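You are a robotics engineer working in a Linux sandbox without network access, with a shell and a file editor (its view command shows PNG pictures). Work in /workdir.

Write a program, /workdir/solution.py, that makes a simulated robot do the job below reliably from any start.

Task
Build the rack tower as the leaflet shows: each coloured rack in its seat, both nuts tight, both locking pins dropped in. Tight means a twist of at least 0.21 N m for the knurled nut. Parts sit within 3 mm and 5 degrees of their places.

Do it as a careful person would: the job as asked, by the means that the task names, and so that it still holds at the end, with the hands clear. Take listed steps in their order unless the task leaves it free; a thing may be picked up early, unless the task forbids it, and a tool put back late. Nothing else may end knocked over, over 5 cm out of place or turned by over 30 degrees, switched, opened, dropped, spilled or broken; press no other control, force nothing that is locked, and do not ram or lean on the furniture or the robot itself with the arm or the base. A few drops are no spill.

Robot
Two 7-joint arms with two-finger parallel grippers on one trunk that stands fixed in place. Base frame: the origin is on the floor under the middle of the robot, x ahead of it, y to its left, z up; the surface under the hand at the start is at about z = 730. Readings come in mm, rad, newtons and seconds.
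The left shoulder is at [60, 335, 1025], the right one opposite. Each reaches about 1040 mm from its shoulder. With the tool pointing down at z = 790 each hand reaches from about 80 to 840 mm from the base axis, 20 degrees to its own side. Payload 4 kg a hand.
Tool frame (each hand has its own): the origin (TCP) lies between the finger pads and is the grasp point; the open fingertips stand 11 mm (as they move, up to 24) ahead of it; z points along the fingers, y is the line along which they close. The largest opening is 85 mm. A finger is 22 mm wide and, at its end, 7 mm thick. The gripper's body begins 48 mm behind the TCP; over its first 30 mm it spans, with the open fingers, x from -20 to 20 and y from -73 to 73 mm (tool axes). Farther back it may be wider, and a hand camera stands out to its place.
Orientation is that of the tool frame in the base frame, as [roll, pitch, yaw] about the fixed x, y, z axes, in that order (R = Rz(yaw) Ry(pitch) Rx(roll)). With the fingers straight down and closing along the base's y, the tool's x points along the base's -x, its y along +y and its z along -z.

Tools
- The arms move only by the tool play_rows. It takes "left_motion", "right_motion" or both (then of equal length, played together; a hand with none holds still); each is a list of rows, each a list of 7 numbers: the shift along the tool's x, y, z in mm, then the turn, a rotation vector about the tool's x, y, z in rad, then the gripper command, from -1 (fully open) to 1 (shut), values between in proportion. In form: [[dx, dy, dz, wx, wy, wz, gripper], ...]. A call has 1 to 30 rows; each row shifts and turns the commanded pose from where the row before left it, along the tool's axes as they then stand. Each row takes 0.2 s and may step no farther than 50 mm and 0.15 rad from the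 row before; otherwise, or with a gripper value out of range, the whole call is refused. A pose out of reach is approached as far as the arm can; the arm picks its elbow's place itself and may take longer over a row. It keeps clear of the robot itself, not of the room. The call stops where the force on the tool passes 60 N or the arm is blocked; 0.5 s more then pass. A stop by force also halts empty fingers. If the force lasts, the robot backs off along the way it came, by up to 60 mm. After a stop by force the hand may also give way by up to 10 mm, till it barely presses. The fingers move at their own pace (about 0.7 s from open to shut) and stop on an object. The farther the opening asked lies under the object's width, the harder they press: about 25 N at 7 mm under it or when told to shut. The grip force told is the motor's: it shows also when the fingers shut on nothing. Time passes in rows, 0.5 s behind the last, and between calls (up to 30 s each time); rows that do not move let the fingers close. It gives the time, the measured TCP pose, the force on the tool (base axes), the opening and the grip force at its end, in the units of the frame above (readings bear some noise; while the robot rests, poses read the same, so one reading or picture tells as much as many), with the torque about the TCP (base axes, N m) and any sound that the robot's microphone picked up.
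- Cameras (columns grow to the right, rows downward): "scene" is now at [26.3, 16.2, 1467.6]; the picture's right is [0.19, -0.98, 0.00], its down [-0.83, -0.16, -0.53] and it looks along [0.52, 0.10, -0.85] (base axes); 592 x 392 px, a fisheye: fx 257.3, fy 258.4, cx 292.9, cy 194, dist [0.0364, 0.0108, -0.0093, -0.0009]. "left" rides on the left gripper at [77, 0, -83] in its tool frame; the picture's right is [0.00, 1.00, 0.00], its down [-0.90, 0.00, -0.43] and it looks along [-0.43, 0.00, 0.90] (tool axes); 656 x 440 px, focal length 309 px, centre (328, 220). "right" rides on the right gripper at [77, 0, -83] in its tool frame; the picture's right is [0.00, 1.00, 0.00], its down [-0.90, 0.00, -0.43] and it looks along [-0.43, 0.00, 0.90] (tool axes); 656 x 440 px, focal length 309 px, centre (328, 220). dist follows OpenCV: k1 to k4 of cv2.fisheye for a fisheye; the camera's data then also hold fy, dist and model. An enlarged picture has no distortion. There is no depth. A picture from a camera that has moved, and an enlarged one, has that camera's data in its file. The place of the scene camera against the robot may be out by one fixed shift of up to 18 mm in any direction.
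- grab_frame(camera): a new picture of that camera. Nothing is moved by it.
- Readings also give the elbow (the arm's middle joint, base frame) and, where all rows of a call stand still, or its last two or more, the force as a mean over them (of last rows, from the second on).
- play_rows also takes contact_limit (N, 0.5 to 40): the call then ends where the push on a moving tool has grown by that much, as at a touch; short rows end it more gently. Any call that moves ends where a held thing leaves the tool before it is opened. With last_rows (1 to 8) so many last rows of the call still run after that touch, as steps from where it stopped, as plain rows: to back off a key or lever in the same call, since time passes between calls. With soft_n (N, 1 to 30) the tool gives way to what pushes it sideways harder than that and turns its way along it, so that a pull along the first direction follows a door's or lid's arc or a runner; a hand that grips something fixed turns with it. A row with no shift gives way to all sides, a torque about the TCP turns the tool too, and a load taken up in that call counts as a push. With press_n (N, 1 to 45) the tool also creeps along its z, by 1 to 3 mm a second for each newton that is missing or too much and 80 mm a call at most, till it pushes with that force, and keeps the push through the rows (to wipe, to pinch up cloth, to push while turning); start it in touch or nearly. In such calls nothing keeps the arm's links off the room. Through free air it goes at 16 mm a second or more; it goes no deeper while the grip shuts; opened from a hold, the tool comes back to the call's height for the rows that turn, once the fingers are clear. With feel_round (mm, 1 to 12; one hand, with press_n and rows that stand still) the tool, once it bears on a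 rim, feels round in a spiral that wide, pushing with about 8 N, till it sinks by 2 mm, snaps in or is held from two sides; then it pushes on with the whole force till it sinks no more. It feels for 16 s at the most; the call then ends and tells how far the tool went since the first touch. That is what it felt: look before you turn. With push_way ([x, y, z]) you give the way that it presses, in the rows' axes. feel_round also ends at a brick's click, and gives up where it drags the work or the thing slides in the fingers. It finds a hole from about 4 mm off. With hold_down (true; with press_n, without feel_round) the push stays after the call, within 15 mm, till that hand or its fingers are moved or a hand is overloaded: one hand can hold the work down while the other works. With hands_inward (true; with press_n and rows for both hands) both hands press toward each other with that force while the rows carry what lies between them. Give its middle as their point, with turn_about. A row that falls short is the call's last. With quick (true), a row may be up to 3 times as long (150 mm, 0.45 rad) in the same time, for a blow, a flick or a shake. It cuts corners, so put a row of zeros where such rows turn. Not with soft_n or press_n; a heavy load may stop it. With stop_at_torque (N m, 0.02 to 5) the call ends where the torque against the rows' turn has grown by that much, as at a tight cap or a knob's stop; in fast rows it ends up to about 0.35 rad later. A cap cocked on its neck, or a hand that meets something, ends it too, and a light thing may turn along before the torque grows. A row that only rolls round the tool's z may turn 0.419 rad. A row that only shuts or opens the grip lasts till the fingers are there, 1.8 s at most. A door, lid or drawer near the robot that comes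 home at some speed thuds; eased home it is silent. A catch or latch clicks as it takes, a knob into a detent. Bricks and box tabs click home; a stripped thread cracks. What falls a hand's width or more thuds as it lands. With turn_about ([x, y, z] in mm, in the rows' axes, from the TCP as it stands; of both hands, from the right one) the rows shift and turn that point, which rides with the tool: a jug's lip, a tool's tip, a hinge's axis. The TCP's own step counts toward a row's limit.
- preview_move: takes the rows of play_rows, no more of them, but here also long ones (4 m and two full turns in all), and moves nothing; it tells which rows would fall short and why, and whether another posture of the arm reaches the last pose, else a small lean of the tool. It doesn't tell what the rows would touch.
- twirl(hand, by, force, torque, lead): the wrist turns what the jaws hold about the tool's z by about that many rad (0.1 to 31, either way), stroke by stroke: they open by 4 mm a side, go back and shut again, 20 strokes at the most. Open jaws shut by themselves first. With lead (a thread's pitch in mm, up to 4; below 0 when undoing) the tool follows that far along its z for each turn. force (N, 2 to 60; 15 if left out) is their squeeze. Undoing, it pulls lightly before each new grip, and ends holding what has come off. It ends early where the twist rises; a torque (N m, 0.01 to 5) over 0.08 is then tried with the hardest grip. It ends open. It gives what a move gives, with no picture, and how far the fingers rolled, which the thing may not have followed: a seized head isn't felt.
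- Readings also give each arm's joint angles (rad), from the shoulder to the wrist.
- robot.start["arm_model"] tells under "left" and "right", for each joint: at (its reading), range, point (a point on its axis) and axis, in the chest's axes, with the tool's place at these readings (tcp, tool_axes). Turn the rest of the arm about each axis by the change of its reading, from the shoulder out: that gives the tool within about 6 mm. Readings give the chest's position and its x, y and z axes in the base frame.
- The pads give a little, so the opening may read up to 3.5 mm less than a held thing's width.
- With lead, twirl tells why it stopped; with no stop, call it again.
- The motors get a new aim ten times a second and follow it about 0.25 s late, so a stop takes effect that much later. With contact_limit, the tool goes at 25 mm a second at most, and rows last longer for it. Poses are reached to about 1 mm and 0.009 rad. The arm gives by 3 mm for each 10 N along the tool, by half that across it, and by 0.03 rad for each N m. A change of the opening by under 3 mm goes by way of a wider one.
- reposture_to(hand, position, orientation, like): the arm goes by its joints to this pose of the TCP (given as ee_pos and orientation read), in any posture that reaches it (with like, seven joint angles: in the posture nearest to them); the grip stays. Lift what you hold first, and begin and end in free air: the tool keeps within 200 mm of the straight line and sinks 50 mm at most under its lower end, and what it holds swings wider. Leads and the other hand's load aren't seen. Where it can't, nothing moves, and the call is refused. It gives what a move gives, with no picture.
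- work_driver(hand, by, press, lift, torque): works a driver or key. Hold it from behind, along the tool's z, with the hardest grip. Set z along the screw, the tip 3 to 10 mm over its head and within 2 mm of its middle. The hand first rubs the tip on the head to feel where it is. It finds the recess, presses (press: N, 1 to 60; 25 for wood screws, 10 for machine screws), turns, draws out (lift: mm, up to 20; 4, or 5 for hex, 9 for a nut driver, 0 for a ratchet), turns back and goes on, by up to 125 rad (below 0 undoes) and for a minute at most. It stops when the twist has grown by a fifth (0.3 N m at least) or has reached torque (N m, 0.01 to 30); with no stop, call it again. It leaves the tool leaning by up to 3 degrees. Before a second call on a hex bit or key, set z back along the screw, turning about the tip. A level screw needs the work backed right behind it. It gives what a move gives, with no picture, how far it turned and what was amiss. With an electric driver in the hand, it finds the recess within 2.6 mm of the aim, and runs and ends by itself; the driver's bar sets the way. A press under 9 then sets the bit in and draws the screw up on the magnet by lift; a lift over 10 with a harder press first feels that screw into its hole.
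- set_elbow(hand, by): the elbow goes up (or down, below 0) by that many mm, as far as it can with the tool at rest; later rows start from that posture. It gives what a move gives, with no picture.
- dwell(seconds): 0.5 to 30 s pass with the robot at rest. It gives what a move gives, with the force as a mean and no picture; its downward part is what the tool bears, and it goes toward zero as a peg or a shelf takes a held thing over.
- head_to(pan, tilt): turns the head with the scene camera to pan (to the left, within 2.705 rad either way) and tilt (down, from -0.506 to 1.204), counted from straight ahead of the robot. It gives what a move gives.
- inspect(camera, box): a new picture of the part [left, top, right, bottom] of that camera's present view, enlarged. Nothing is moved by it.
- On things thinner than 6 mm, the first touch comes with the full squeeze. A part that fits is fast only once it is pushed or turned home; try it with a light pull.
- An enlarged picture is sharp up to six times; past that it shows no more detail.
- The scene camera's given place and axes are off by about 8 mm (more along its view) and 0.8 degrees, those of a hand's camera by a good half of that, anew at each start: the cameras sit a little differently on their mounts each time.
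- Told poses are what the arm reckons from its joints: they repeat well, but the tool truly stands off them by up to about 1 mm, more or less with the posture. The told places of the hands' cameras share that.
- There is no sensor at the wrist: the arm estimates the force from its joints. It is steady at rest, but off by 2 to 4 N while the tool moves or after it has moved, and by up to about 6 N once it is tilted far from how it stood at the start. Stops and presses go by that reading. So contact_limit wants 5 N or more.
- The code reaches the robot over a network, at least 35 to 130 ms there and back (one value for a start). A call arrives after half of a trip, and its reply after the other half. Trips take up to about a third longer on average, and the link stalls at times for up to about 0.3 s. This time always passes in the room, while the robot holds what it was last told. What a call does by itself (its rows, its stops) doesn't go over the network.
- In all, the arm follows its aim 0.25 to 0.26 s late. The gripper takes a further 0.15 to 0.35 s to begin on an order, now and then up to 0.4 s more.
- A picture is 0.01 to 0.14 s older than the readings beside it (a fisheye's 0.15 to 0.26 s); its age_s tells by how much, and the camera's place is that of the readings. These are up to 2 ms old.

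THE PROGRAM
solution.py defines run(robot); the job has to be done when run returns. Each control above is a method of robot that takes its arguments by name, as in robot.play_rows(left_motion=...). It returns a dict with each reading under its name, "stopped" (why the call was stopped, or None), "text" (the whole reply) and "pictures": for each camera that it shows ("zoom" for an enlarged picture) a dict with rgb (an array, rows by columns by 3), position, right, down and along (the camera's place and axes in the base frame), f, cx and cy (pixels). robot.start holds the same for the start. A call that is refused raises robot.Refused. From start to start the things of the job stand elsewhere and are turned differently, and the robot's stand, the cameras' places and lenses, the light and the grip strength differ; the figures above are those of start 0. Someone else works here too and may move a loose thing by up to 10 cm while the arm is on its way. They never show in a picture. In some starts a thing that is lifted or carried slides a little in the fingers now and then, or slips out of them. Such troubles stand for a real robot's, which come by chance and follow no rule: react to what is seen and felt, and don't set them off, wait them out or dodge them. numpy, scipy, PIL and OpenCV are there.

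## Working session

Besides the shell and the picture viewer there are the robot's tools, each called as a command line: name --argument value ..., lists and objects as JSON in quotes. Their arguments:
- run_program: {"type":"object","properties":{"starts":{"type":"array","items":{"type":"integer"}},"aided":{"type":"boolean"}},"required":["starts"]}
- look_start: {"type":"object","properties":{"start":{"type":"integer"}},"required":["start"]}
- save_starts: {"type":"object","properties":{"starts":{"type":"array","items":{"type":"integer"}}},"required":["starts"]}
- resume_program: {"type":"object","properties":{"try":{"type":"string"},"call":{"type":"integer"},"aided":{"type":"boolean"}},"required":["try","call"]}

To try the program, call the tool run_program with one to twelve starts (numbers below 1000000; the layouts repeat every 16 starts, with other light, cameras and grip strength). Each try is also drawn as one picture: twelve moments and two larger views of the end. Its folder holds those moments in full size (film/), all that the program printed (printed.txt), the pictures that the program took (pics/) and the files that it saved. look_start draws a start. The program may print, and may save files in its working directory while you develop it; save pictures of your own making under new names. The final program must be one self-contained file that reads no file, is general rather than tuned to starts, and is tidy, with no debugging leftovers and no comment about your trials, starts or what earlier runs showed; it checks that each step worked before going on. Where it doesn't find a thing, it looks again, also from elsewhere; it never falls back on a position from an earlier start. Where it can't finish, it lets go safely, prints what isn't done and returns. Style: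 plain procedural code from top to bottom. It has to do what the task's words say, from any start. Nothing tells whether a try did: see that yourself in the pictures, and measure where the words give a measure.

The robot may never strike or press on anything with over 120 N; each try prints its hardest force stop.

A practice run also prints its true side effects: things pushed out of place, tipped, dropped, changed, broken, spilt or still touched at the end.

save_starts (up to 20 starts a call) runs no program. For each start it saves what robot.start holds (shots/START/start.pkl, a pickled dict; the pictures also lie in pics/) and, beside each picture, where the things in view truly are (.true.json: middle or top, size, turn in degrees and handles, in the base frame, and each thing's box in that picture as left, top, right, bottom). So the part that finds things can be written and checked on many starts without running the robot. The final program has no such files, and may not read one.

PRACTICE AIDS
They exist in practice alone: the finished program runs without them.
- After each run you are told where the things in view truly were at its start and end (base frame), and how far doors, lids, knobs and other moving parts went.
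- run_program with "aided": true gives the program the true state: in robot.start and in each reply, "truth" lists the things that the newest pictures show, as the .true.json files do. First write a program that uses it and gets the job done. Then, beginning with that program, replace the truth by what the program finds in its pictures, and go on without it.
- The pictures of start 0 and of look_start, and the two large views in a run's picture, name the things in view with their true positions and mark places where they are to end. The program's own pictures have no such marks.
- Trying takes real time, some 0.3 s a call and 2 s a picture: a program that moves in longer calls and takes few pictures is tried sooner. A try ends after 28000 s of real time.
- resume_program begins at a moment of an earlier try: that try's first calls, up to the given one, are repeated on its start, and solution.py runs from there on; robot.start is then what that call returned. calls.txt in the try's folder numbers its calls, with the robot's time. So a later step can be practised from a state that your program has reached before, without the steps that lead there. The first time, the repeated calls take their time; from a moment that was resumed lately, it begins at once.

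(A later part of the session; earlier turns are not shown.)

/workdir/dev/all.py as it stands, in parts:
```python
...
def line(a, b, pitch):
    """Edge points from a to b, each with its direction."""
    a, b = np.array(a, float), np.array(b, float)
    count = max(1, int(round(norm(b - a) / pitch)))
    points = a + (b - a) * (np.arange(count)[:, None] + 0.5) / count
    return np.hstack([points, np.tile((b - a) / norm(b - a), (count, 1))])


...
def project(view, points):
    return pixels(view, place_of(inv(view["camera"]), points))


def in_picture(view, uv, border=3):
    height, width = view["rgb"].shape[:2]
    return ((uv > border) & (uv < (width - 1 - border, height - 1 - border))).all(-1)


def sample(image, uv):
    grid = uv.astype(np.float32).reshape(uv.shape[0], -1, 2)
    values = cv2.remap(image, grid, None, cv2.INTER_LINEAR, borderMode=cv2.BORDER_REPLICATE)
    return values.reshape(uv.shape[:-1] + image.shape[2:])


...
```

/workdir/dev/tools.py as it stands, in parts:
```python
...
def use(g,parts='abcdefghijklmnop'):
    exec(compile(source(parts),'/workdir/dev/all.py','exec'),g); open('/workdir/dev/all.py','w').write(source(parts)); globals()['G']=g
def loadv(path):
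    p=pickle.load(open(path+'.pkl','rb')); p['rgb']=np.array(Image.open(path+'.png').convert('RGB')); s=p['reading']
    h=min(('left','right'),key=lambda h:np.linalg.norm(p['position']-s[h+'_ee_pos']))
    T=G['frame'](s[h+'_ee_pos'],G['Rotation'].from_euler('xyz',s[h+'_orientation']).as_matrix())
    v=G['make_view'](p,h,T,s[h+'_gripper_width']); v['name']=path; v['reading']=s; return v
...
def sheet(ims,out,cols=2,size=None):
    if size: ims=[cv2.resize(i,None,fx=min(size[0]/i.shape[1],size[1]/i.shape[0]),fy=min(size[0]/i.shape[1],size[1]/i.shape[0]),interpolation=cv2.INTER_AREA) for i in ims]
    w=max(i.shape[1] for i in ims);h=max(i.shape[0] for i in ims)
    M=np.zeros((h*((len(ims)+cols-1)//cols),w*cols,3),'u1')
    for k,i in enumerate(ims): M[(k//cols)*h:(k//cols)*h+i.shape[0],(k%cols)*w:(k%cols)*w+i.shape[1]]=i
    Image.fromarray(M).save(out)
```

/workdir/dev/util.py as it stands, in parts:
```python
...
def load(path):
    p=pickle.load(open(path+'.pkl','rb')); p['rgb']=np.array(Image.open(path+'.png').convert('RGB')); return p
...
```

```bash
cd /workdir && cat src/c_vision.py && cat dev/lib0.py dev/lib1.py dev/tools.py dev/util.py
```

```text
# ------------------------------------------------------------------ solids in space

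def solids_at(placed):
    """One table of the solids of all (solids, pose) pairs: axes, middles, half sizes, roundness."""
    rows = np.vstack([solids for solids, _ in placed])
    axes = np.concatenate([np.tile(pose[:3, :3], (len(solids), 1, 1)) for solids, pose in placed])
    middles = np.vstack([place_of(pose, solids[:, :3]) for solids, pose in placed])
    return axes, middles, rows[:, 3:6], rows[:, 6] > 0


def hidden(points, eye, table):
    """Which points have a solid between them and the eye."""
    axes, middles, half, is_round = table
    centre = points.mean(0)
    ray = centre - eye
    along = np.clip((middles - eye) @ ray / (ray @ ray), 0, 1)
    near = (norm(eye + along[:, None] * ray - middles, axis=1)
            < norm(half, axis=1) + along * norm(points - centre, axis=1).max() + 30)
    axes, middles, half, is_round = axes[near], middles[near], half[near, None] - 0.3, is_round[near]
    start = (points - middles[:, None]) @ axes
    way = (eye - middles[:, None]) @ axes - start + 1e-9
    low, high = (-half - start) / way, (half - start) / way
    enter, leave = np.minimum(low, high).max(2), np.maximum(low, high).min(2)
    a, b = (way[..., :2] ** 2).sum(2), (way * start)[..., :2].sum(2)
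    root = np.sqrt(np.maximum(b * b - a * ((start[..., :2] ** 2).sum(2) - half[..., 0] ** 2), 0))
    enter = np.where(is_round[:, None], np.maximum(enter, (-b - root) / a), enter)
    leave = np.where(is_round[:, None], np.minimum(leave, (-b + root) / a), leave)
    return (np.minimum(leave, 1) > np.maximum(enter, 0)).any(0)


def distances(points, table):
    """The distance of each point from the nearest solid, below 0 inside it."""
    axes, middles, half, is_round = table
    out = np.abs((points - middles[:, None]) @ axes)
    radial = np.hypot(out[is_round, :, 0], out[is_round, :, 1])
    out[is_round, :, 0] = out[is_round, :, 1] = radial
    out -= half[:, None]
    out[is_round, :, 1] = np.minimum(out[is_round, :, 1], 0)
    return (norm(np.maximum(out, 0), axis=2) + np.minimum(out.max(2), 0)).min(0)


# ------------------------------------------------------------------ pictures and edges

def make_view(picture, hand, tool, opening):
    """A picture with its camera, its colour gradients and the gripper that is in its way."""
    rgb = picture["rgb"].astype(np.float32)
    tone = cv2.GaussianBlur(np.sqrt(rgb + 4), (0, 0), 0.8)
    axes = np.column_stack([picture["right"], picture["down"], picture["along"]])
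    told = frame(picture["position"], Rotation.from_matrix(axes).as_matrix())
    return {"rgb": rgb, "tone": tone, "told": told, "camera": told, "hand": hand, "tool": tool,
            "f": picture["f"], "centre": np.array([picture["cx"], picture["cy"]]) - 0.5,
            "gx": cv2.Sobel(tone, cv2.CV_32F, 1, 0, scale=1 / 8),
            "gy": cv2.Sobel(tone, cv2.CV_32F, 0, 1, scale=1 / 8),
            "gripper": (gripper_solids(opening, 1.5)[:FINGER_SOLIDS], tool)}


def pixels(view, points):
    """Pixels of points that are given in the camera's frame."""
    return view["f"] * points[..., :2] / np.maximum(points[..., 2:], 1) + view["centre"]


def project(view, points):
    return pixels(view, place_of(inv(view["camera"]), points))


def in_picture(view, uv, border=3):
    height, width = view["rgb"].shape[:2]
    return ((uv > border) & (uv < (width - 1 - border, height - 1 - border))).all(-1)


def sample(image, uv):
    grid = uv.astype(np.float32).reshape(uv.shape[0], -1, 2)
    values = cv2.remap(image, grid, None, cv2.INTER_LINEAR, borderMode=cv2.BORDER_REPLICATE)
    return values.reshape(uv.shape[:-1] + image.shape[2:])


def outline(model, eye):
    """Points and directions of a model's edges, with the contours of its cylinders seen from the eye."""
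    edges = [model["edges"]]
    for x, y, z, radius, _, half, _ in model["solids"][model["solids"][:, 6] > 0]:
        to_eye = eye - (x, y, z)
        bearing = np.arctan2(to_eye[1], to_eye[0])
        spread = np.arccos(min(1.0, radius / (np.hypot(*to_eye[:2]) + 1e-9)))
        for angle in (bearing - spread, bearing + spread)[:2 * (spread > 0.1)]:
            foot = np.array([x + radius * np.cos(angle), y + radius * np.sin(angle), z])
            edges.append(line(foot - (0, 0, half - 1), foot + (0, 0, half - 1), 2 + half / 40))
        for end in (-1, 1):
            rim = circle(x, y, z + end * half, radius, 32)
            faces_eye = ((rim[:, :2] - (x, y)) @ to_eye[:2]) > radius ** 2
            edges.append(rim[faces_eye != (end * to_eye[2] > half)])
    return np.vstack(edges)


def seen_edges(model, pose, view, others):
    """The edge points of a model that a view shows, with their pixels, normals and pixels per mm."""
    eye = view["camera"][:3, 3]
    edges = outline(model, place_of(inv(pose), eye))
    to_camera = inv(view["camera"]) @ pose
    points = place_of(to_camera, edges[:, :3])
    uv = pixels(view, points)
    way = pixels(view, points + 0.2 * edges[:, 3:] @ to_camera[:3, :3].T) - uv
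    scale = view["f"] / np.maximum(points[:, 2], 1)
    keep = in_picture(view, uv) & (points[:, 2] > 20) & (norm(way, axis=1) > 0.02 * scale)
    if keep.any():
        table = solids_at([(model["solids"], pose), view["gripper"]] + others)
        keep[keep] = ~hidden(place_of(pose, edges[keep, :3]), eye, table)
    normal = way[keep, ::-1] * (1, -1) / norm(way[keep], axis=1, keepdims=True)
    if model["dark"]:
        outward = uv[keep] - pixels(view, place_of(to_camera, model["middle"]))
        normal *= np.sign((normal * outward).sum(1, keepdims=True))
    return edges[keep, :3], uv[keep], normal, scale[keep]


def edge_profiles(view, uv, normal, offsets, dark):
    """The strength of edges that run across each normal, at the offsets along it."""
    spots = uv[:, None] + normal[:, None] * offsets[..., None]
    gx, gy = sample(view["gx"], spots), sample(view["gy"], spots)
    nx, ny = normal[:, None, :1], normal[:, None, 1:]
    across, along = gx * nx + gy * ny, gy * nx - gx * ny
    strength = across.sum(2) / np.sqrt(3) if dark else norm(across, axis=2)
    return np.maximum(strength - 0.7 * norm(along, axis=2), 0)


def match_edges(model, pose, view, others, reach):
    """For each visible edge point, the likeliest edge in the picture within reach (mm)."""
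    points, uv, normal, scale = seen_edges(model, pose, view, others)
    if len(points) < 6:
        return None
    span = max(reach * np.median(scale), 1.5)
    step = max(0.5, span / 16)
    offsets = np.arange(-np.ceil(span / step) - 1, np.ceil(span / step) + 2) * step
    strength = edge_profiles(view, uv, normal, offsets, model["dark"])
    before, at, after = strength[:, :-2], strength[:, 1:-1], strength[:, 2:]
    merit = np.sqrt(at) * (at >= before) * (at > after) * np.exp(-(offsets[1:-1] / span) ** 2)
    best = np.arange(len(points)), merit.argmax(1)
    bend = np.minimum(before[best] - 2 * at[best] + after[best], -1e-6)
    offset = offsets[1:-1][best[1]] + step * np.clip((before[best] - after[best]) / bend / 2, -1, 1)
    weight = np.clip((at[best] - 0.08) / 0.4, 0, 1) * (merit[best] > 0)
    return {"view": view, "points": points, "normal": normal, "scale": scale, "weight": weight,
            "target": uv + normal * offset[:, None], "offset": offset}


def solve(matches, relation, x, sigma, noise):
    """Robust least squares for x, where relation(x) gives each match's model in its camera's frame."""
    def errors(x):
        return np.concatenate([
            ((pixels(m["view"], place_of(pose, m["points"])) - m["target"]) * m["normal"]).sum(1) / m["scale"]
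            for m, pose in zip(matches, relation(x))])

    weight = np.concatenate([m["weight"] * min(1, 60 / len(m["weight"])) for m in matches])
    noise = np.maximum(noise, np.concatenate([0.3 / m["scale"] for m in matches]))
    error = errors(x)
    probe = np.minimum(sigma, 1) * 1e-3
    slope = np.column_stack([(errors(x + step) - error) / step.sum() for step in np.diag(probe)])
    change = np.zeros(len(x))
    for _ in range(5):
        pull = slope.T * (weight / noise ** 2 / (1 + ((error + slope @ change) / noise / 2) ** 2) ** 2)
        change = np.linalg.solve(pull @ slope + np.diag(sigma ** -2.0), -pull @ error - x / sigma ** 2)
    return x + change


def support(model, pose, views, others):
    """The share of a model's visible edge points that lie on an edge, and how many points that is."""
    hits = count = 0
    for view in views:
        match = match_edges(model, pose, view, others, 1.2)
        if match:
            hits += (match["weight"] * (np.abs(match["offset"]) < np.maximum(1, 0.7 * match["scale"]))).sum()
            count += len(match["weight"])
    return hits / (count + 10), count


def fit(model, pose, views, others, sigma, reaches):
    """Move a model from a guessed pose onto the edges in the views; sigma is the doubt of the guess."""
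    pivot = frame(place_of(pose, model["middle"]))
    sigma = np.array(sigma, float)
    x = np.zeros(6)

    def moved(x):
        return pivot @ small(x) @ inv(pivot) @ pose

    for reach in reaches:
        matches = [m for m in (match_edges(model, moved(x), v, others, reach) for v in views) if m]
        if not matches:
            break
        to_cameras = [inv(m["view"]["camera"]) for m in matches]
        x = solve(matches, lambda x: np.array(to_cameras) @ moved(x), x, sigma, reach / 4)
    return moved(x)


import numpy as np, pickle, json, time
from scipy.spatial.transform import Rotation as Rot
from PIL import Image
D=np.diag([-1.,1,-1])
CAMP=np.array([77.,0,-83]); CAMA=np.array([-0.431,0,0.902]); CAMD=np.array([-0.902,0,-0.431])
st={}
def Rz(a): return Rot.from_euler('z',a,degrees=True).as_matrix()
def Ry(a): return Rot.from_euler('y',a,degrees=True).as_matrix()
def Rx(a): return Rot.from_euler('x',a,degrees=True).as_matrix()
def pose(hand):
    r=st['r']
    return np.array(r[hand+'_ee_pos'],float), Rot.from_euler('xyz', r[hand+'_orientation']).as_matrix()
def rows_to(p0,R0,p1,R1,grip,step=45,turn=0.14):
    rv = Rot.from_matrix(R0.T@R1).as_rotvec()
    n = int(max(1,np.ceil(np.linalg.norm(p1-p0)/step),np.ceil(np.linalg.norm(rv)/turn)))
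    rows=[];R=R0
    for i in range(n):
        rows.append(list(R.T@((p1-p0)/n))+list(rv/n)+[grip])
        R=R@Rot.from_rotvec(rv/n).as_matrix()
    return [[float(v) for v in r] for r in rows]
def go(hand,p,R,grip=-1,step=45,**kw):
    p0,R0=pose(hand)
    rows=rows_to(p0,R0,np.array(p,float),R,grip,step)
    for i in range(0,len(rows),30):
        st['r']=st['robot'].play_rows(**{hand+'_motion':rows[i:i+30]},**kw)
        if st['r']['stopped']: print('STOP',st['r']['stopped']); break
    p1,R1=pose(hand)
    print(hand,'go',np.round(p,1),'err',np.round(p1-p,1),np.round(Rot.from_matrix(R.T@R1).as_rotvec(),3),'F',st['r'][hand+'_wrist_force'],'w',st['r'][hand+'_gripper_width'],'t',st['r']['time'])
def shot(cam,name,box=None):
    robot=st['robot']
    r=robot.inspect(camera=cam,box=[int(v) for v in box]) if box is not None else robot.grab_frame(camera=cam)
    for k,p in r['pictures'].items():
        p=dict(p); p['reading']={a:b for a,b in st['r'].items() if a not in('pictures','text')}
        Image.fromarray(p['rgb']).save(f'{name}.png')
        p.pop('rgb')
        pickle.dump(p,open(f'{name}.pkl','wb'))
    return r
def view_pose(target,R,dist):
    return np.array(target,float)-R@(CAMP+dist*CAMA)
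def zbox(z,c=(328,220)):
    return [c[0]-328/z,c[1]-220/z,c[0]+328/z,c[1]+220/z]
def frame(p=(0,0,0),R=np.eye(3)):
    T=np.eye(4); T[:3,:3]=R; T[:3,3]=p; return T
MOUNT=frame([77,0,-83],np.column_stack([[0,1,0],CAMD,CAMA]))
def rz(a): return Rot.from_euler('z',a).as_matrix()
def ry(a): return Rot.from_euler('y',a).as_matrix()
SH={'left':np.array([60,335.4,1024.8]),'right':np.array([60,-335.4,1024.8])}
SG={'left':np.array([-1,1,1,1,1,1,1]),'right':np.array([1,1,-1,1,-1,1,-1])}
L1,L2,L3=420.7,314.4,309.5
HI=np.array([2.9,2.1,2.9,2.45,2.9,1.98,2.8])
def ik(hand,T):
    d=T[:3,3]-L3*T[:3,2]-SH[hand]; Dn=np.linalg.norm(d); u=d/Dn
    if Dn>728: return None
    up=np.array([0,0,1.])-u[2]*u; up/=np.linalg.norm(up); side=np.cross(up,u)
    a=(L1**2-L2**2+Dn**2)/(2*Dn); r=np.sqrt(L1**2-a*a)
    s=1 if hand=='left' else -1
    for phi in np.radians([0,15,-15,30,-30,45,60])*s:
        E=u*a+r*(np.cos(phi)*up+np.sin(phi)*side); e=E/L1
        a1=np.arctan2(e[1],e[0]); a2=np.arccos(e[2])
        if e[:2]@d[:2]<0: a1=np.arctan2(-e[1],-e[0]); a2=-a2
        R=rz(a1)@ry(a2); f=R.T@(d-E)/L2
        a3=np.arctan2(f[1],f[0]); a4=np.arccos(np.clip(f[2],-1,1))
        M=(R@rz(a3)@ry(a4)).T@T[:3,:3]@np.diag([-1,-1,1])
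        q=np.array([a1,a2,a3,a4,np.arctan2(M[1,2],M[0,2]),np.arccos(M[2,2]),np.arctan2(M[2,1],-M[2,0])])
        if (abs(q)<HI).all(): return q*SG[hand]
def repo(hand,T):
    q=ik(hand,T)
    if q is None: print('no ik',hand,T[:3,3].round()); return False
    t0=st['r']['time']; q0=np.array(st['r'][hand+'_joint angles'])
    try:
        st['r']=st['robot'].reposture_to(hand=hand,position=[float(v) for v in T[:3,3]],orientation=[float(v) for v in Rot.from_matrix(T[:3,:3]).as_euler('xyz')],like=[float(v) for v in q])
    except st['robot'].Refused as e:
        print('refused',hand,T[:3,3].round(),str(e)[:300]); return False
    p1,R1=pose(hand)
    print(hand,T[:3,3].round(),'err',(p1-T[:3,3]).round(1),'dq',(np.array(st['r'][hand+'_joint angles'])-q).round(2),'span',abs(q-q0).max().round(2),'dt',round(st['r']['time']-t0,1),st['r']['stopped'] or '')
    return True
def cam_at(p,yaw,tilt):
    R=Rz(yaw)@Ry(tilt)@D
    return frame(np.array(p,float)-R@CAMP,R)
def still(cam,name,z=1):
    st['r']=st['robot'].dwell(seconds=0.5)
    shot(cam,name,zbox(z) if z>1 else None)
import pickle, glob, json, sys, os
import numpy as np, cv2
from PIL import Image
np.set_printoptions(precision=3,suppress=True,linewidth=170)
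def source(parts):
    return ''.join(open(f).read() for f in sorted(glob.glob('/workdir/src/*.py')) if os.path.basename(f)[0] in parts)
def use(g,parts='abcdefghijklmnop'):
    exec(compile(source(parts),'/workdir/dev/all.py','exec'),g); open('/workdir/dev/all.py','w').write(source(parts)); globals()['G']=g
def loadv(path):
    p=pickle.load(open(path+'.pkl','rb')); p['rgb']=np.array(Image.open(path+'.png').convert('RGB')); s=p['reading']
    h=min(('left','right'),key=lambda h:np.linalg.norm(p['position']-s[h+'_ee_pos']))
    T=G['frame'](s[h+'_ee_pos'],G['Rotation'].from_euler('xyz',s[h+'_orientation']).as_matrix())
    v=G['make_view'](p,h,T,s[h+'_gripper_width']); v['name']=path; v['reading']=s; return v
def draw(v,items,others=[],scale=2,crop=None,gain=1.0):
    im=cv2.resize((255*(v['rgb']/255)**gain).astype('u1'),None,fx=scale,fy=scale,interpolation=cv2.INTER_CUBIC)
    al=[]
    for model,pose in items:
        _,uv,_,_=G['seen_edges'](model,pose,v,others); al.append(uv)
        for u in (uv+.5)*scale-.5: cv2.circle(im,(int(round(u[0]*8)),int(round(u[1]*8))),7,(255,40,0) if not model.get('red') else (0,255,0),-1,cv2.LINE_AA,3)
    if crop is not None and len(np.vstack(al)):
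        uv=np.vstack(al)*scale; lo=np.maximum(uv.min(0)-crop,0).astype(int); hi=(uv.max(0)+crop).astype(int); im=im[lo[1]:hi[1],lo[0]:hi[0]]
    return im
def sheet(ims,out,cols=2,size=None):
    if size: ims=[cv2.resize(i,None,fx=min(size[0]/i.shape[1],size[1]/i.shape[0]),fy=min(size[0]/i.shape[1],size[1]/i.shape[0]),interpolation=cv2.INTER_AREA) for i in ims]
    w=max(i.shape[1] for i in ims);h=max(i.shape[0] for i in ims)
    M=np.zeros((h*((len(ims)+cols-1)//cols),w*cols,3),'u1')
    for k,i in enumerate(ims): M[(k//cols)*h:(k//cols)*h+i.shape[0],(k%cols)*w:(k%cols)*w+i.shape[1]]=i
    Image.fromarray(M).save(out)
import numpy as np, pickle, cv2
from PIL import Image
def load(path):
    p=pickle.load(open(path+'.pkl','rb')); p['rgb']=np.array(Image.open(path+'.png').convert('RGB')); return p
def ortho(p,z,x0,x1,y0,y1,res):
    xs=np.arange(x1,x0,-res); ys=np.arange(y1,y0,-res)
    X,Y=np.meshgrid(xs,ys,indexing='ij')
    d=np.stack([X,Y,np.full_like(X,z)],-1)-p['position']
    w=d@p['along']; u=p['f']*(d@p['right'])/w+p['cx']-.5; v=p['f']*(d@p['down'])/w+p['cy']-.5
    return cv2.remap(p['rgb'],u.astype('f4'),v.astype('f4'),cv2.INTER_CUBIC)
def grid(im,x1,y1,res,step=10):
    im=im.copy()
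    for i in range(0,im.shape[0],int(step/res)):
        cv2.line(im,(0,i),(8,i),(255,255,0)); cv2.putText(im,str(int(x1-i*res)),(10,i+4),0,0.35,(255,255,0))
    for j in range(0,im.shape[1],int(step/res)):
        cv2.line(im,(j,0),(j,8),(255,255,0)); cv2.putText(im,str(int(y1-j*res)),(j-10,20),0,0.35,(255,255,0))
    return im
```

View /workdir/start0/pics/000_scene.png

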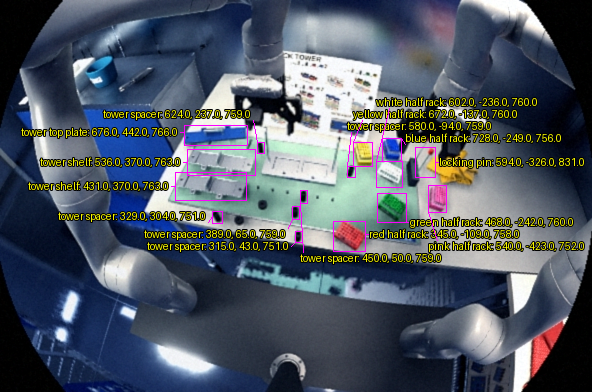

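```bash
cd /workdir && cat dev/geo2.py | head -120; cat dev/mont.py; ls runs/006_start0 runs/006_start0/* | head -80; cat solution.py | tail -40
```

```text
import sys; sys.path.insert(0,'dev')
exec(open('dev/geo1.py').read().split("if __name__")[0])
for run,B in (('006_start9',(670,130)),('006_start0',(570,80))):
    views=[loadv(f[:-4]) for f in sorted(glob.glob(f'runs/{run}/c_*.pkl'))]+[loadv(f'runs/{run}/s_{n}') for n in ('left1','left2','left3','right3','right1')]
    if 'start0' in run: views+=[loadv('runs/004_start0/'+n) for n in ('base_top','base_d','base_f','rod_l','spacer_f')]
    E={h:np.eye(4) for h in ('left','right')}
    d,P,E=joint(base,d0,[],shift(*B,738),views,E,[10,8,6,4,3,2],sp=[20,20,10,1e-4,1e-4,.05]) if 0 else (d0,shift(*B,738),E)
    d,P,E=joint(base,d0,['rr'],P,views,E,[10,8,6,4,3,2],sp=[20,20,10,1e-4,1e-4,.05])
    d,P,E=joint(base,d,[k for k in d0 if k!='bz'],P,views,E,[3,2,2,1.5,1.5,1.2,1.2],sp=[20,20,10,1e-4,1e-4,.05])
    print({h:(E[h][:3,3],rotation_vector(E[h])) for h in E})
    pickle.dump(E,open(f'dev/E_{run}.pkl','wb'))
sheet([draw(v,[(base(d),P)],crop=20,scale=3) for v in views[-5:-1]],'view/a.png',2,(900,600))
import sys
from PIL import Image, ImageDraw
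# usage: mont.py out cols scale rot files...
out,cols,scale,rot=sys.argv[1],int(sys.argv[2]),float(sys.argv[3]),int(sys.argv[4])
fs=sys.argv[5:]
ims=[Image.open(f).convert('RGB').rotate(rot,expand=True) for f in fs]
w=int(max(i.size[0] for i in ims)*scale);h=int(max(i.size[1] for i in ims)*scale)
M=Image.new('RGB',(w*cols,h*((len(ims)+cols-1)//cols)))
for k,(f,im) in enumerate(zip(fs,ims)):
    im=im.resize((int(im.size[0]*scale),int(im.size[1]*scale)),Image.LANCZOS)
    d=ImageDraw.Draw(im); s='/'.join(f.split('/')[-2:])[-30:]; d.rectangle([0,0,6*len(s)+4,11],fill=0); d.text((2,0),s,fill=(255,255,0))
    M.paste(im,((k%cols)*w,(k//cols)*h))
M.save(out)
runs/006_start0/c_left0.pkl
runs/006_start0/c_left0.png
runs/006_start0/c_left1.pkl
runs/006_start0/c_left1.png
runs/006_start0/c_left2.pkl
runs/006_start0/c_left2.png
runs/006_start0/c_left3.pkl
runs/006_start0/c_left3.png
runs/006_start0/c_right0.pkl
runs/006_start0/c_right0.png
runs/006_start0/c_right2.pkl
runs/006_start0/c_right2.png
runs/006_start0/c_right3.pkl
runs/006_start0/c_right3.png
runs/006_start0/calls.txt
runs/006_start0/film.png
runs/006_start0/printed.txt
runs/006_start0/s_left0.pkl
runs/006_start0/s_left0.png
runs/006_start0/s_left1.pkl
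runs/006_start0/s_left1.png
runs/006_start0/s_left2.pkl
runs/006_start0/s_left2.png
runs/006_start0/s_left3.pkl
runs/006_start0/s_left3.png
runs/006_start0/s_left4.pkl
runs/006_start0/s_left4.png
runs/006_start0/s_right0.pkl
runs/006_start0/s_right0.png
runs/006_start0/s_right1.pkl
runs/006_start0/s_right1.png
runs/006_start0/s_right2.pkl
runs/006_start0/s_right2.png
runs/006_start0/s_right3.pkl
runs/006_start0/s_right3.png
runs/006_start0/s_right4.pkl
runs/006_start0/s_right4.png
runs/006_start0/solution.py

runs/006_start0:
c_left0.pkl
c_left0.png
c_left1.pkl
c_left1.png
c_left2.pkl
c_left2.png
c_left3.pkl
c_left3.png
c_right0.pkl
c_right0.png
c_right2.pkl
c_right2.png
c_right3.pkl
c_right3.png
calls.txt
film
film.png
pics
printed.txt
s_left0.pkl
s_left0.png
s_left1.pkl
s_left1.png
s_left2.pkl
s_left2.png
s_left3.pkl
s_left3.png
s_left4.pkl
s_left4.png
s_right0.pkl
s_right0.png
s_right1.pkl
s_right1.png
s_right2.pkl
s_right2.png
s_right3.pkl
s_right3.png
s_right4.pkl
s_right4.png
solution.py
        E=u*a+r*(np.cos(phi)*up+np.sin(phi)*side); e=E/L1
        a1=np.arctan2(e[1],e[0]); a2=np.arccos(e[2])
        if e[:2]@d[:2]<0: a1=np.arctan2(-e[1],-e[0]); a2=-a2
        R=rz(a1)@ry(a2); f=R.T@(d-E)/L2
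        a3=np.arctan2(f[1],f[0]); a4=np.arccos(np.clip(f[2],-1,1))
        M=(R@rz(a3)@ry(a4)).T@T[:3,:3]@np.diag([-1,-1,1])
        q=np.array([a1,a2,a3,a4,np.arctan2(M[1,2],M[0,2]),np.arccos(M[2,2]),np.arctan2(M[2,1],-M[2,0])])
        if (abs(q)<HI).all(): return q*SG[hand]
def repo(hand,T):
    q=ik(hand,T)
    if q is None: print('no ik',hand,T[:3,3].round()); return False
    t0=st['r']['time']; q0=np.array(st['r'][hand+'_joint angles'])
    try:
        st['r']=st['robot'].reposture_to(hand=hand,position=[float(v) for v in T[:3,3]],orientation=[float(v) for v in Rot.from_matrix(T[:3,:3]).as_euler('xyz')],like=[float(v) for v in q])
    except st['robot'].Refused as e:
        print('refused',hand,T[:3,3].round(),str(e)[:300]); return False
    p1,R1=pose(hand)
    print(hand,T[:3,3].round(),'err',(p1-T[:3,3]).round(1),'dq',(np.array(st['r'][hand+'_joint angles'])-q).round(2),'span',abs(q-q0).max().round(2),'dt',round(st['r']['time']-t0,1),st['r']['stopped'] or '')
    return True
def cam_at(p,yaw,tilt):
    R=Rz(yaw)@Ry(tilt)@D
    return frame(np.array(p,float)-R@CAMP,R)
def still(cam,name,z=1):
    st['r']=st['robot'].dwell(seconds=0.5)
    shot(cam,name,zbox(z) if z>1 else None)
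def run(robot):
    st['r']=robot.start; st['robot']=robot
    pin=[t for t in robot.start['truth'] if t['name']=='locking pin'][0]['centre']
    ox,oy=pin[0]-594,pin[1]+326
    B=np.array([570+ox,80+oy,750.])
    for hand,s in (('right',-1),('left',1)):
        repo(hand,frame([300,s*480,1120],D))
    for hand,s in (('left',1),('right',-1)):
        for k,(x,y,yaw,t) in enumerate([(320,420,0,8),(320,110,0,8),(520,260,s*90,12),(730,110,180,25),(730,420,180,25)]):
            if repo(hand,cam_at([x,s*y,1130],yaw,t)): still(hand,f's_{hand}{k}')
        az=np.degrees(np.arctan2(B[1]-s*335,B[0]-60))
        for k,(yaw,t) in enumerate([(180,25),(s*90,5),(0,-20),(-s*70,0)]):
            R=Rz(yaw)@Ry(t)@D
            if repo(hand,frame(view_pose(B+[0,0,50],R,350 if t>-10 else 400),R)): still(hand,f'c_{hand}{k}',1.3 if k%2==0 else 1)
        repo(hand,frame([300,s*480,1120],D))
```

```bash
cd /workdir && python3 - <<'E'
import json,glob
for s in range(16):
    f=glob.glob(f'shots/{s}/**/*scene*.true.json',recursive=True)[0]
    t=json.load(open(f))
    if s==0: print(json.dumps(t)[:900])
E
```

```text
{"time_s": 0.0, "things": [{"name": "blue half rack", "centre": [728.0, -249.0, 756.0], "size": [82.0, 53.0, 44.0], "yaw": -172.0, "tilt": 6, "foot_top_z": [730.0, 783.0], "box": [382, 138, 401, 161]}, {"name": "tower spacer", "centre": [580.0, -94.0, 759.0], "size": [20.0, 19.0, 42.0], "yaw": -138.0, "tilt": 0, "foot_top_z": [738.0, 780.0], "box": [347, 166, 355, 177]}, {"name": "red half rack", "centre": [345.0, -109.0, 758.0], "size": [82.0, 53.0, 44.0], "yaw": 65.0, "tilt": 9, "foot_top_z": [730.0, 786.0], "box": [333, 221, 365, 251]}, {"name": "tower spacer", "centre": [389.0, 65.0, 759.0], "size": [20.0, 19.0, 42.0], "yaw": 82.0, "tilt": 0, "foot_top_z": [738.0, 780.0], "box":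 [292, 206, 299, 219]}, {"name": "tower shelf", "centre": [431.0, 370.0, 763.0], "size": [250.0, 77.0, 35.0], "yaw": -90.0, "tilt": 0, "foot_top_z": [746.0, 781.0], "box": [175, 172, 246, 200]}, {"name": "yell
```

```bash
cd /workdir && cat dev/geo1.py dev/geo3.py; python3 dev/mont.py view/a.png 3 0.85 0 runs/006_start9/s_left*.png runs/006_start9/s_right[0-3].png
```

```text
import sys; sys.path.insert(0,'dev')
from tools import *
use(globals(),'abc')
def base(d):
    return make_model([box((-d['bx'],d['bx']),(-d['by'],d['by']),(0.5,d['bz']-0.5))]+[cylinder(0,s*d['rod'],d['rr'],(d['bz'],d['rh'])) for s in (-1,1)],
      [rectangle((-d['px'],d['px']),(s*d['pc']-d['py'],s*d['pc']+d['py']),d['bz']-0.6) for s in (-1,1)]+[circle(-d['hx'],s*d['hy'],d['bz']-0.5,d['hr'],16) for s in(-1,1)])
d0=dict(bx=52,by=128,bz=12,rod=112,rr=4,rh=178,px=28,pc=50,py=42.5,hx=38,hy=50,hr=4.5)
def joint(build,d0,free,pose,views,E,reaches,fitE=True,sp=None,others=[]):
    hands=['left','right']; n=len(free)
    x=np.zeros(18+n+6*len(views))
    sig=np.r_[sp if sp is not None else [20,20,0.05,1e-4,1e-4,0.05], ([5,5,5,.01,.01,.01] if fitE else [1e-3]*3+[1e-5]*3)*2,[3]*n,[.4,.4,.4,.001,.001,.001]*len(views)]
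    def unpack(x):
        d=dict(d0); 
        for k,v in zip(free,x[18:18+n]): d[k]=d0[k]+v
        return d,pose@small(x[:6]),[v['told']@E[v['hand']]@small(x[6+6*hands.index(v['hand']):][:6])@small(x[18+n+6*i:][:6]) for i,v in enumerate(views)]
    for reach in reaches:
        d,P,cams=unpack(x); m=build(d); ms=[]
        for v,c in zip(views,cams):
            v['camera']=c; ms.append(match_edges(m,P,v,others,reach))
        # sensitivities of the points to dims by nearest-neighbour on perturbed models
        from scipy.spatial import cKDTree
        sens=[]
        for mm in ms:
            if mm is None: sens.append(None); continue
            eye=place_of(inv(P),mm['view']['camera'][:3,3]); S=[]
            for k in free:
                dd=dict(d); dd[k]+=1e-4; pts=outline(build(dd),eye)[:,:3]
                dist,idx=cKDTree(pts).query(mm['points']); s=(pts[idx]-mm['points'])/1e-4; s[dist>1e-3]=0; S.append(s)
            sens.append(np.array(S).reshape(n,len(mm['points']),3))
        x0=x.copy()
        def err(x):
            _,P,cams=unpack(x); out=[]
            for mm,S,c in zip(ms,sens,cams):
                if mm is None: continue
                pts=mm['points']+np.tensordot(x[18:18+n]-x0[18:18+n],S,1)
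                out.append(((pixels(mm['view'],place_of(inv(c)@P,pts))-mm['target'])*mm['normal']).sum(1)/mm['scale'])
            return np.concatenate(out)
        w=np.concatenate([mm['weight'] for mm in ms if mm is not None]); e=err(x); noise=max(reach/4,0.3)
        J=np.column_stack([(err(x+s)-e)/s.sum() for s in np.diag(np.minimum(sig,1)*1e-3)]); ch=np.zeros(len(x))
        for _ in range(6):
            pull=J.T*(w/noise**2/(1+((e+J@ch)/noise/2)**2)**2); ch=np.linalg.solve(pull@J+np.diag(sig**-2.),-pull@e-x/sig**2)
        x=x+ch
    d,P,cams=unpack(x)
    for v,c in zip(views,cams): v['camera']=c
    print({k:round(float(d[k]),2) for k in free}); print('pose',P[:3,3],np.degrees(rotation_vector(P)),'support',np.array([support(build(d),P,[v],others)[0] for v in views]).round(2))
    if fitE: print('E',x[6:12],x[12:18]); print("view rms",np.sqrt((x[18+n:].reshape(-1,6)**2).mean(0))*[1,1,1,1e3,1e3,1e3])
    return d,P,{h:E[h]@small(x[6+6*i:][:6]) for i,h in enumerate(hands)}
if __name__=='__main__':
  for run,B in (('006_start9',(670,132)),('006_start0',(570,80))):
    views=[loadv(f[:-4]) for f in sorted(glob.glob(f'runs/{run}/c_*.pkl'))]+[loadv(f'runs/{run}/s_{n}') for n in ('left1','left2','left3','right3','right1')]
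    E={h:np.eye(4) for h in ('left','right')}
    d,P,E=joint(base,d0,list(d0),shift(*B,738),views,E,[10,8,6,4,3,2,2,1.5,1.5,1.2,1.2])
    pickle.dump(E,open(f'dev/E_{run}.pkl','wb'))
  sheet([draw(v,[(base(d),P)],crop=20,scale=3) for v in views[:4]],'view/a.png',2,(900,600))
import sys; sys.path.insert(0,'dev')
exec(open('dev/geo1.py').read().split("if __name__")[0])
E=pickle.load(open('dev/E_006_start0.pkl','rb'))
A=lambda *n:[loadv('runs/004_start0/'+k) for k in n]
B=lambda *n:[loadv('runs/006_start0/'+k) for k in n]
ims=[]
def go(build,d,free,P,views,sp,show=2,re=[4,3,2,2,1.5,1.2,1,1]):
    d,P,_=joint(build,d,free[:1],P,views,E,[5,4,3],fitE=False,sp=sp) if sp[0]>1 else (d,P,0)
    d,P,_=joint(build,d,free,P,views,E,re,fitE=False,sp=sp)
    for v in views[:show]: ims.append(draw(v,[(build(d),P)],crop=20,scale=2,gain=0.7))
def shelf(d):
    return make_model([box((-d['x'],d['x']),(-d['y'],d['y']),(0.5,d['z']-.5))]+[box((-d['tx'],-d['x']),(s*50-d['ty'],s*50+d['ty']),(d['tz0'],d['tz'])) for s in(-1,1)]+[box((-d['fx'],d['fx']),(-d['fy'],d['fy']),(d['z'],d['fz']))],
      [circle(0,s*d['h'],d['z'],d['hr'],20) for s in(-1,1)]+[circle(-d['px'],s*50,d['tz']+.5,d['pr'],20) for s in(-1,1)]+[line((-26,s*y,d['z']),(26,s*y,d['z']),4) for s in(-1,1) for y in (d['p0'],d['p1'])])
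d=dict(x=29.5,y=124.5,z=8,tx=47,ty=10.5,tz0=.5,tz=7.5,fx=22,fy=2.7,fz=34.5,h=112,hr=5.6,px=38,pr=5,p0=6,p1=94)
go(shelf,d,list(d)[::-1],shift(439.7,370,746),A('shelf_f','shelf_s','shelf_top','shelf_d')+B('s_left0','s_left2','s_left4'),[1,.5,.05,1e-4,1e-4,.002])
def top(d):
    return make_model([box((-d['x'],d['x']),(-d['y'],d['y']),(0.5,d['z']-.5))]+[box((-d['tx'],-d['x']),(s*50-d['ty'],s*50+d['ty']),(d['tz0'],d['tz'])) for s in(-1,1)]+[box((-d['fx'],d['fx']),(-d['fy'],d['fy']),(d['f0'],d['fz']))]+[cylinder(0,s*d['cy'],d['cr'],(d['z'],d['f0'])) for s in(-1,1)],
      [circle(0,s*d['h'],d['z'],d['hr'],20) for s in(-1,1)]+[circle(-d['px'],s*50,d['tz']+.5,d['pr'],20) for s in(-1,1)])
d=dict(x=29.5,y=124.5,z=8,tx=47,ty=10.5,tz0=.5,tz=7.5,fx=5.5,fy=39,f0=28,fz=39.5,h=112,hr=5.6,px=38,pr=5,cy=32,cr=4.5)
P=shift(676,442,746)@turn('z',rad(198))@turn('x',rad(-3))@shift(8.5,0,0)
vs=A('top_f','top_s','top_top')+B('s_left2','s_left4')
for v in vs: v['camera']=v['told']@E[v['hand']]
P=max([fit(top(d),P@turn('x',a),vs,[],[10,10,10,.1,.1,.1],[10,8,6,4,3,2]) for a in (0,.1)],key=lambda P:support(top(d),P,vs,[])[0])
go(top,d,[k for k in d if k!='z'],P,vs,[1,1,1,.02,.02,.02])
def nut(d): return make_model([cylinder(0,0,d['r'],(d['z0'],d['z1'])),cylinder(0,0,d['r2'],(0,d['z0']))],dark=True)
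d=dict(r=15,z0=5,z1=20,r2=10)
vs=A('nut','nut_f','nut_top')+B('s_left1','s_left2','c_left0','c_left2','s_right1')
for v in vs: v['camera']=v['told']@E[v['hand']]
P=fit(nut(d),shift(398,175,738),vs,[],[10,10,.01,1e-3,1e-3,1e-3],[10,8,6,4,3,2])
go(nut,d,list(d),P,vs,[1,1,.05,1e-4,1e-4,1e-4])
def sp(d): return make_model([cylinder(0,0,d['r'],(d['z0'],d['z1']))],dark=True)
d=dict(r=10,z0=0,z1=42)
go(sp,d,list(d),shift(450,50,738),A('spacer_d','spacer_f','base_top','base_d')+B('s_left1','c_left0'),[.9,.9,.05,1e-4,1e-4,1e-4],show=0)
def pin(d): return make_model([cylinder(0,0,d['r'],(d['z0'],d['z1'])),cylinder(0,0,d['r2'],(36,d['z0']))])
d=dict(r=8,z0=160,z1=178,r2=2.9)
go(pin,d,list(d),shift(594,-326,742),A('pin_f','pin_top')+B('s_right2','s_right3','s_right4'),[2,2,.05,.02,.02,1e-4],show=1)
def holder(d): return make_model([box((-d['x'],d['x']),(-d['y'],d['y']),(0,d['z']))])
d=dict(x=50,y=12,z=40)
go(holder,d,list(d),shift(624,-325,738),A('pin_f','pin_top')+B('s_right2','s_right3','s_right4'),[3,3,.05,1e-4,1e-4,1e-4],show=1)
def rack(d):
    c=[(9*i-18,9*j-31.5) for i in range(5) for j in range(8)]
    return make_model([box((-21,21),(-34.5,34.5),(d['z'],43)),box((-d['x'],d['x']),(-d['y'],d['y']),(0.5,d['z']))],[circle(x*d['p']/9,y*d['p']/9,d['t'],r,8) for x,y in c for r in (d['r1'],d['r2'])],plain=1)
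d=dict(x=26,y=40.5,z=24,t=44,r1=2,r2=4,p=9)
go(rack,d,list(d),shift(468,-242,738)@turn('z',rad(149)),A('rack_f','rack_top','rack_s'),[.9,.9,.05,1e-4,1e-4,.01],re=[2,1.5,1,1,.7,.7])
sheet(ims,'view/a.png',3,(620,420))
```

View /workdir/view/a.png

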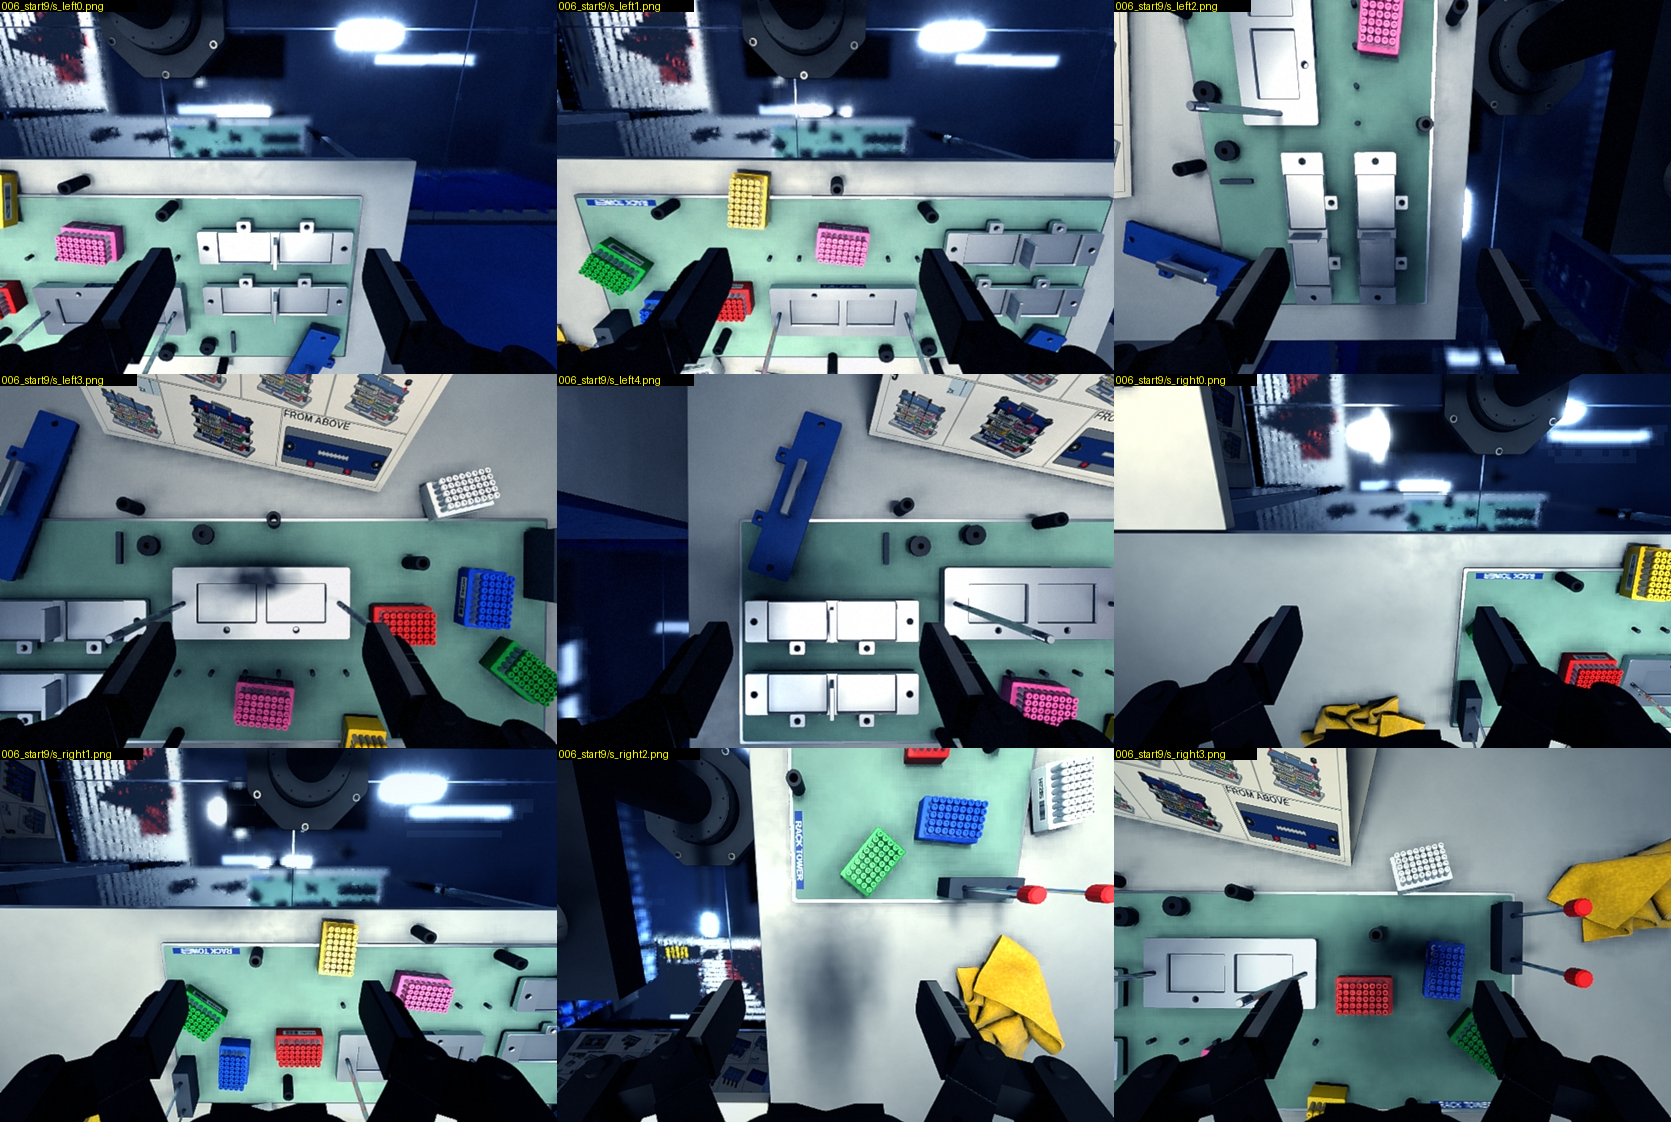

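```bash
cd /workdir && cat > dev/fix1.py <<'E'
import sys; sys.path.insert(0,'dev')
from tools import *
use(globals(),'abc')
def ortho(v,z,x0,x1,y0,y1,res):
    X,Y=np.meshgrid(np.arange(x1,x0,-res),np.arange(y1,y0,-res),indexing='ij')
    P=np.stack([X,Y,np.full_like(X,z,dtype=float)],-1)
    uv=project(v,P); im=sample(v['rgb'],uv)
    ok=in_picture(v,uv,0)
    return im*ok[...,None]
def grid(im,x1,y1,res,step=50):
    im=np.ascontiguousarray(im.clip(0,255).astype('u1'))
    for i in range(0,im.shape[0],int(step/res)):
        cv2.line(im,(0,i),(12,i),(255,255,0)); cv2.putText(im,str(int(x1-i*res)),(14,i+4),0,0.4,(255,0,0))
    for j in range(0,im.shape[1],int(step/res)):
        cv2.line(im,(j,0),(j,12),(255,255,0)); cv2.putText(im,str(int(y1-j*res)),(j-10,24),0,0.4,(255,0,0))
    return im
ims=[]
for run,B,names in (('006_start9',(670,130),('s_left3','s_left1')),):
    E=pickle.load(open(f'dev/E_{run}.pkl','rb'))
    for n in names:
        v=loadv(f'runs/{run}/{n}'); v['camera']=v['told']@E[v['hand']]
        ims.append(grid(ortho(v,738,B[0]-300,B[0]+200,B[1]-500,B[1]+500,1/1.),200,500,1.))
sheet(ims,'view/a.png',1)
E
python3 dev/fix1.py; ls runs/003_start*/ | head -30; python3 dev/mont.py view/b.png 2 1 0 runs/003_start1/leaf*.png runs/003_start9/leaf*.png
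```

```text
runs/003_start1/:
calls.txt
film
film.png
leaf.pkl
leaf.png
pics
printed.txt
scene.pkl
scene.png
solution.py

runs/003_start12/:
calls.txt
film
film.png
leaf.pkl
leaf.png
pics
printed.txt
scene.pkl
scene.png
solution.py

runs/003_start14/:
calls.txt
film
film.png
leaf.pkl
leaf.png
```

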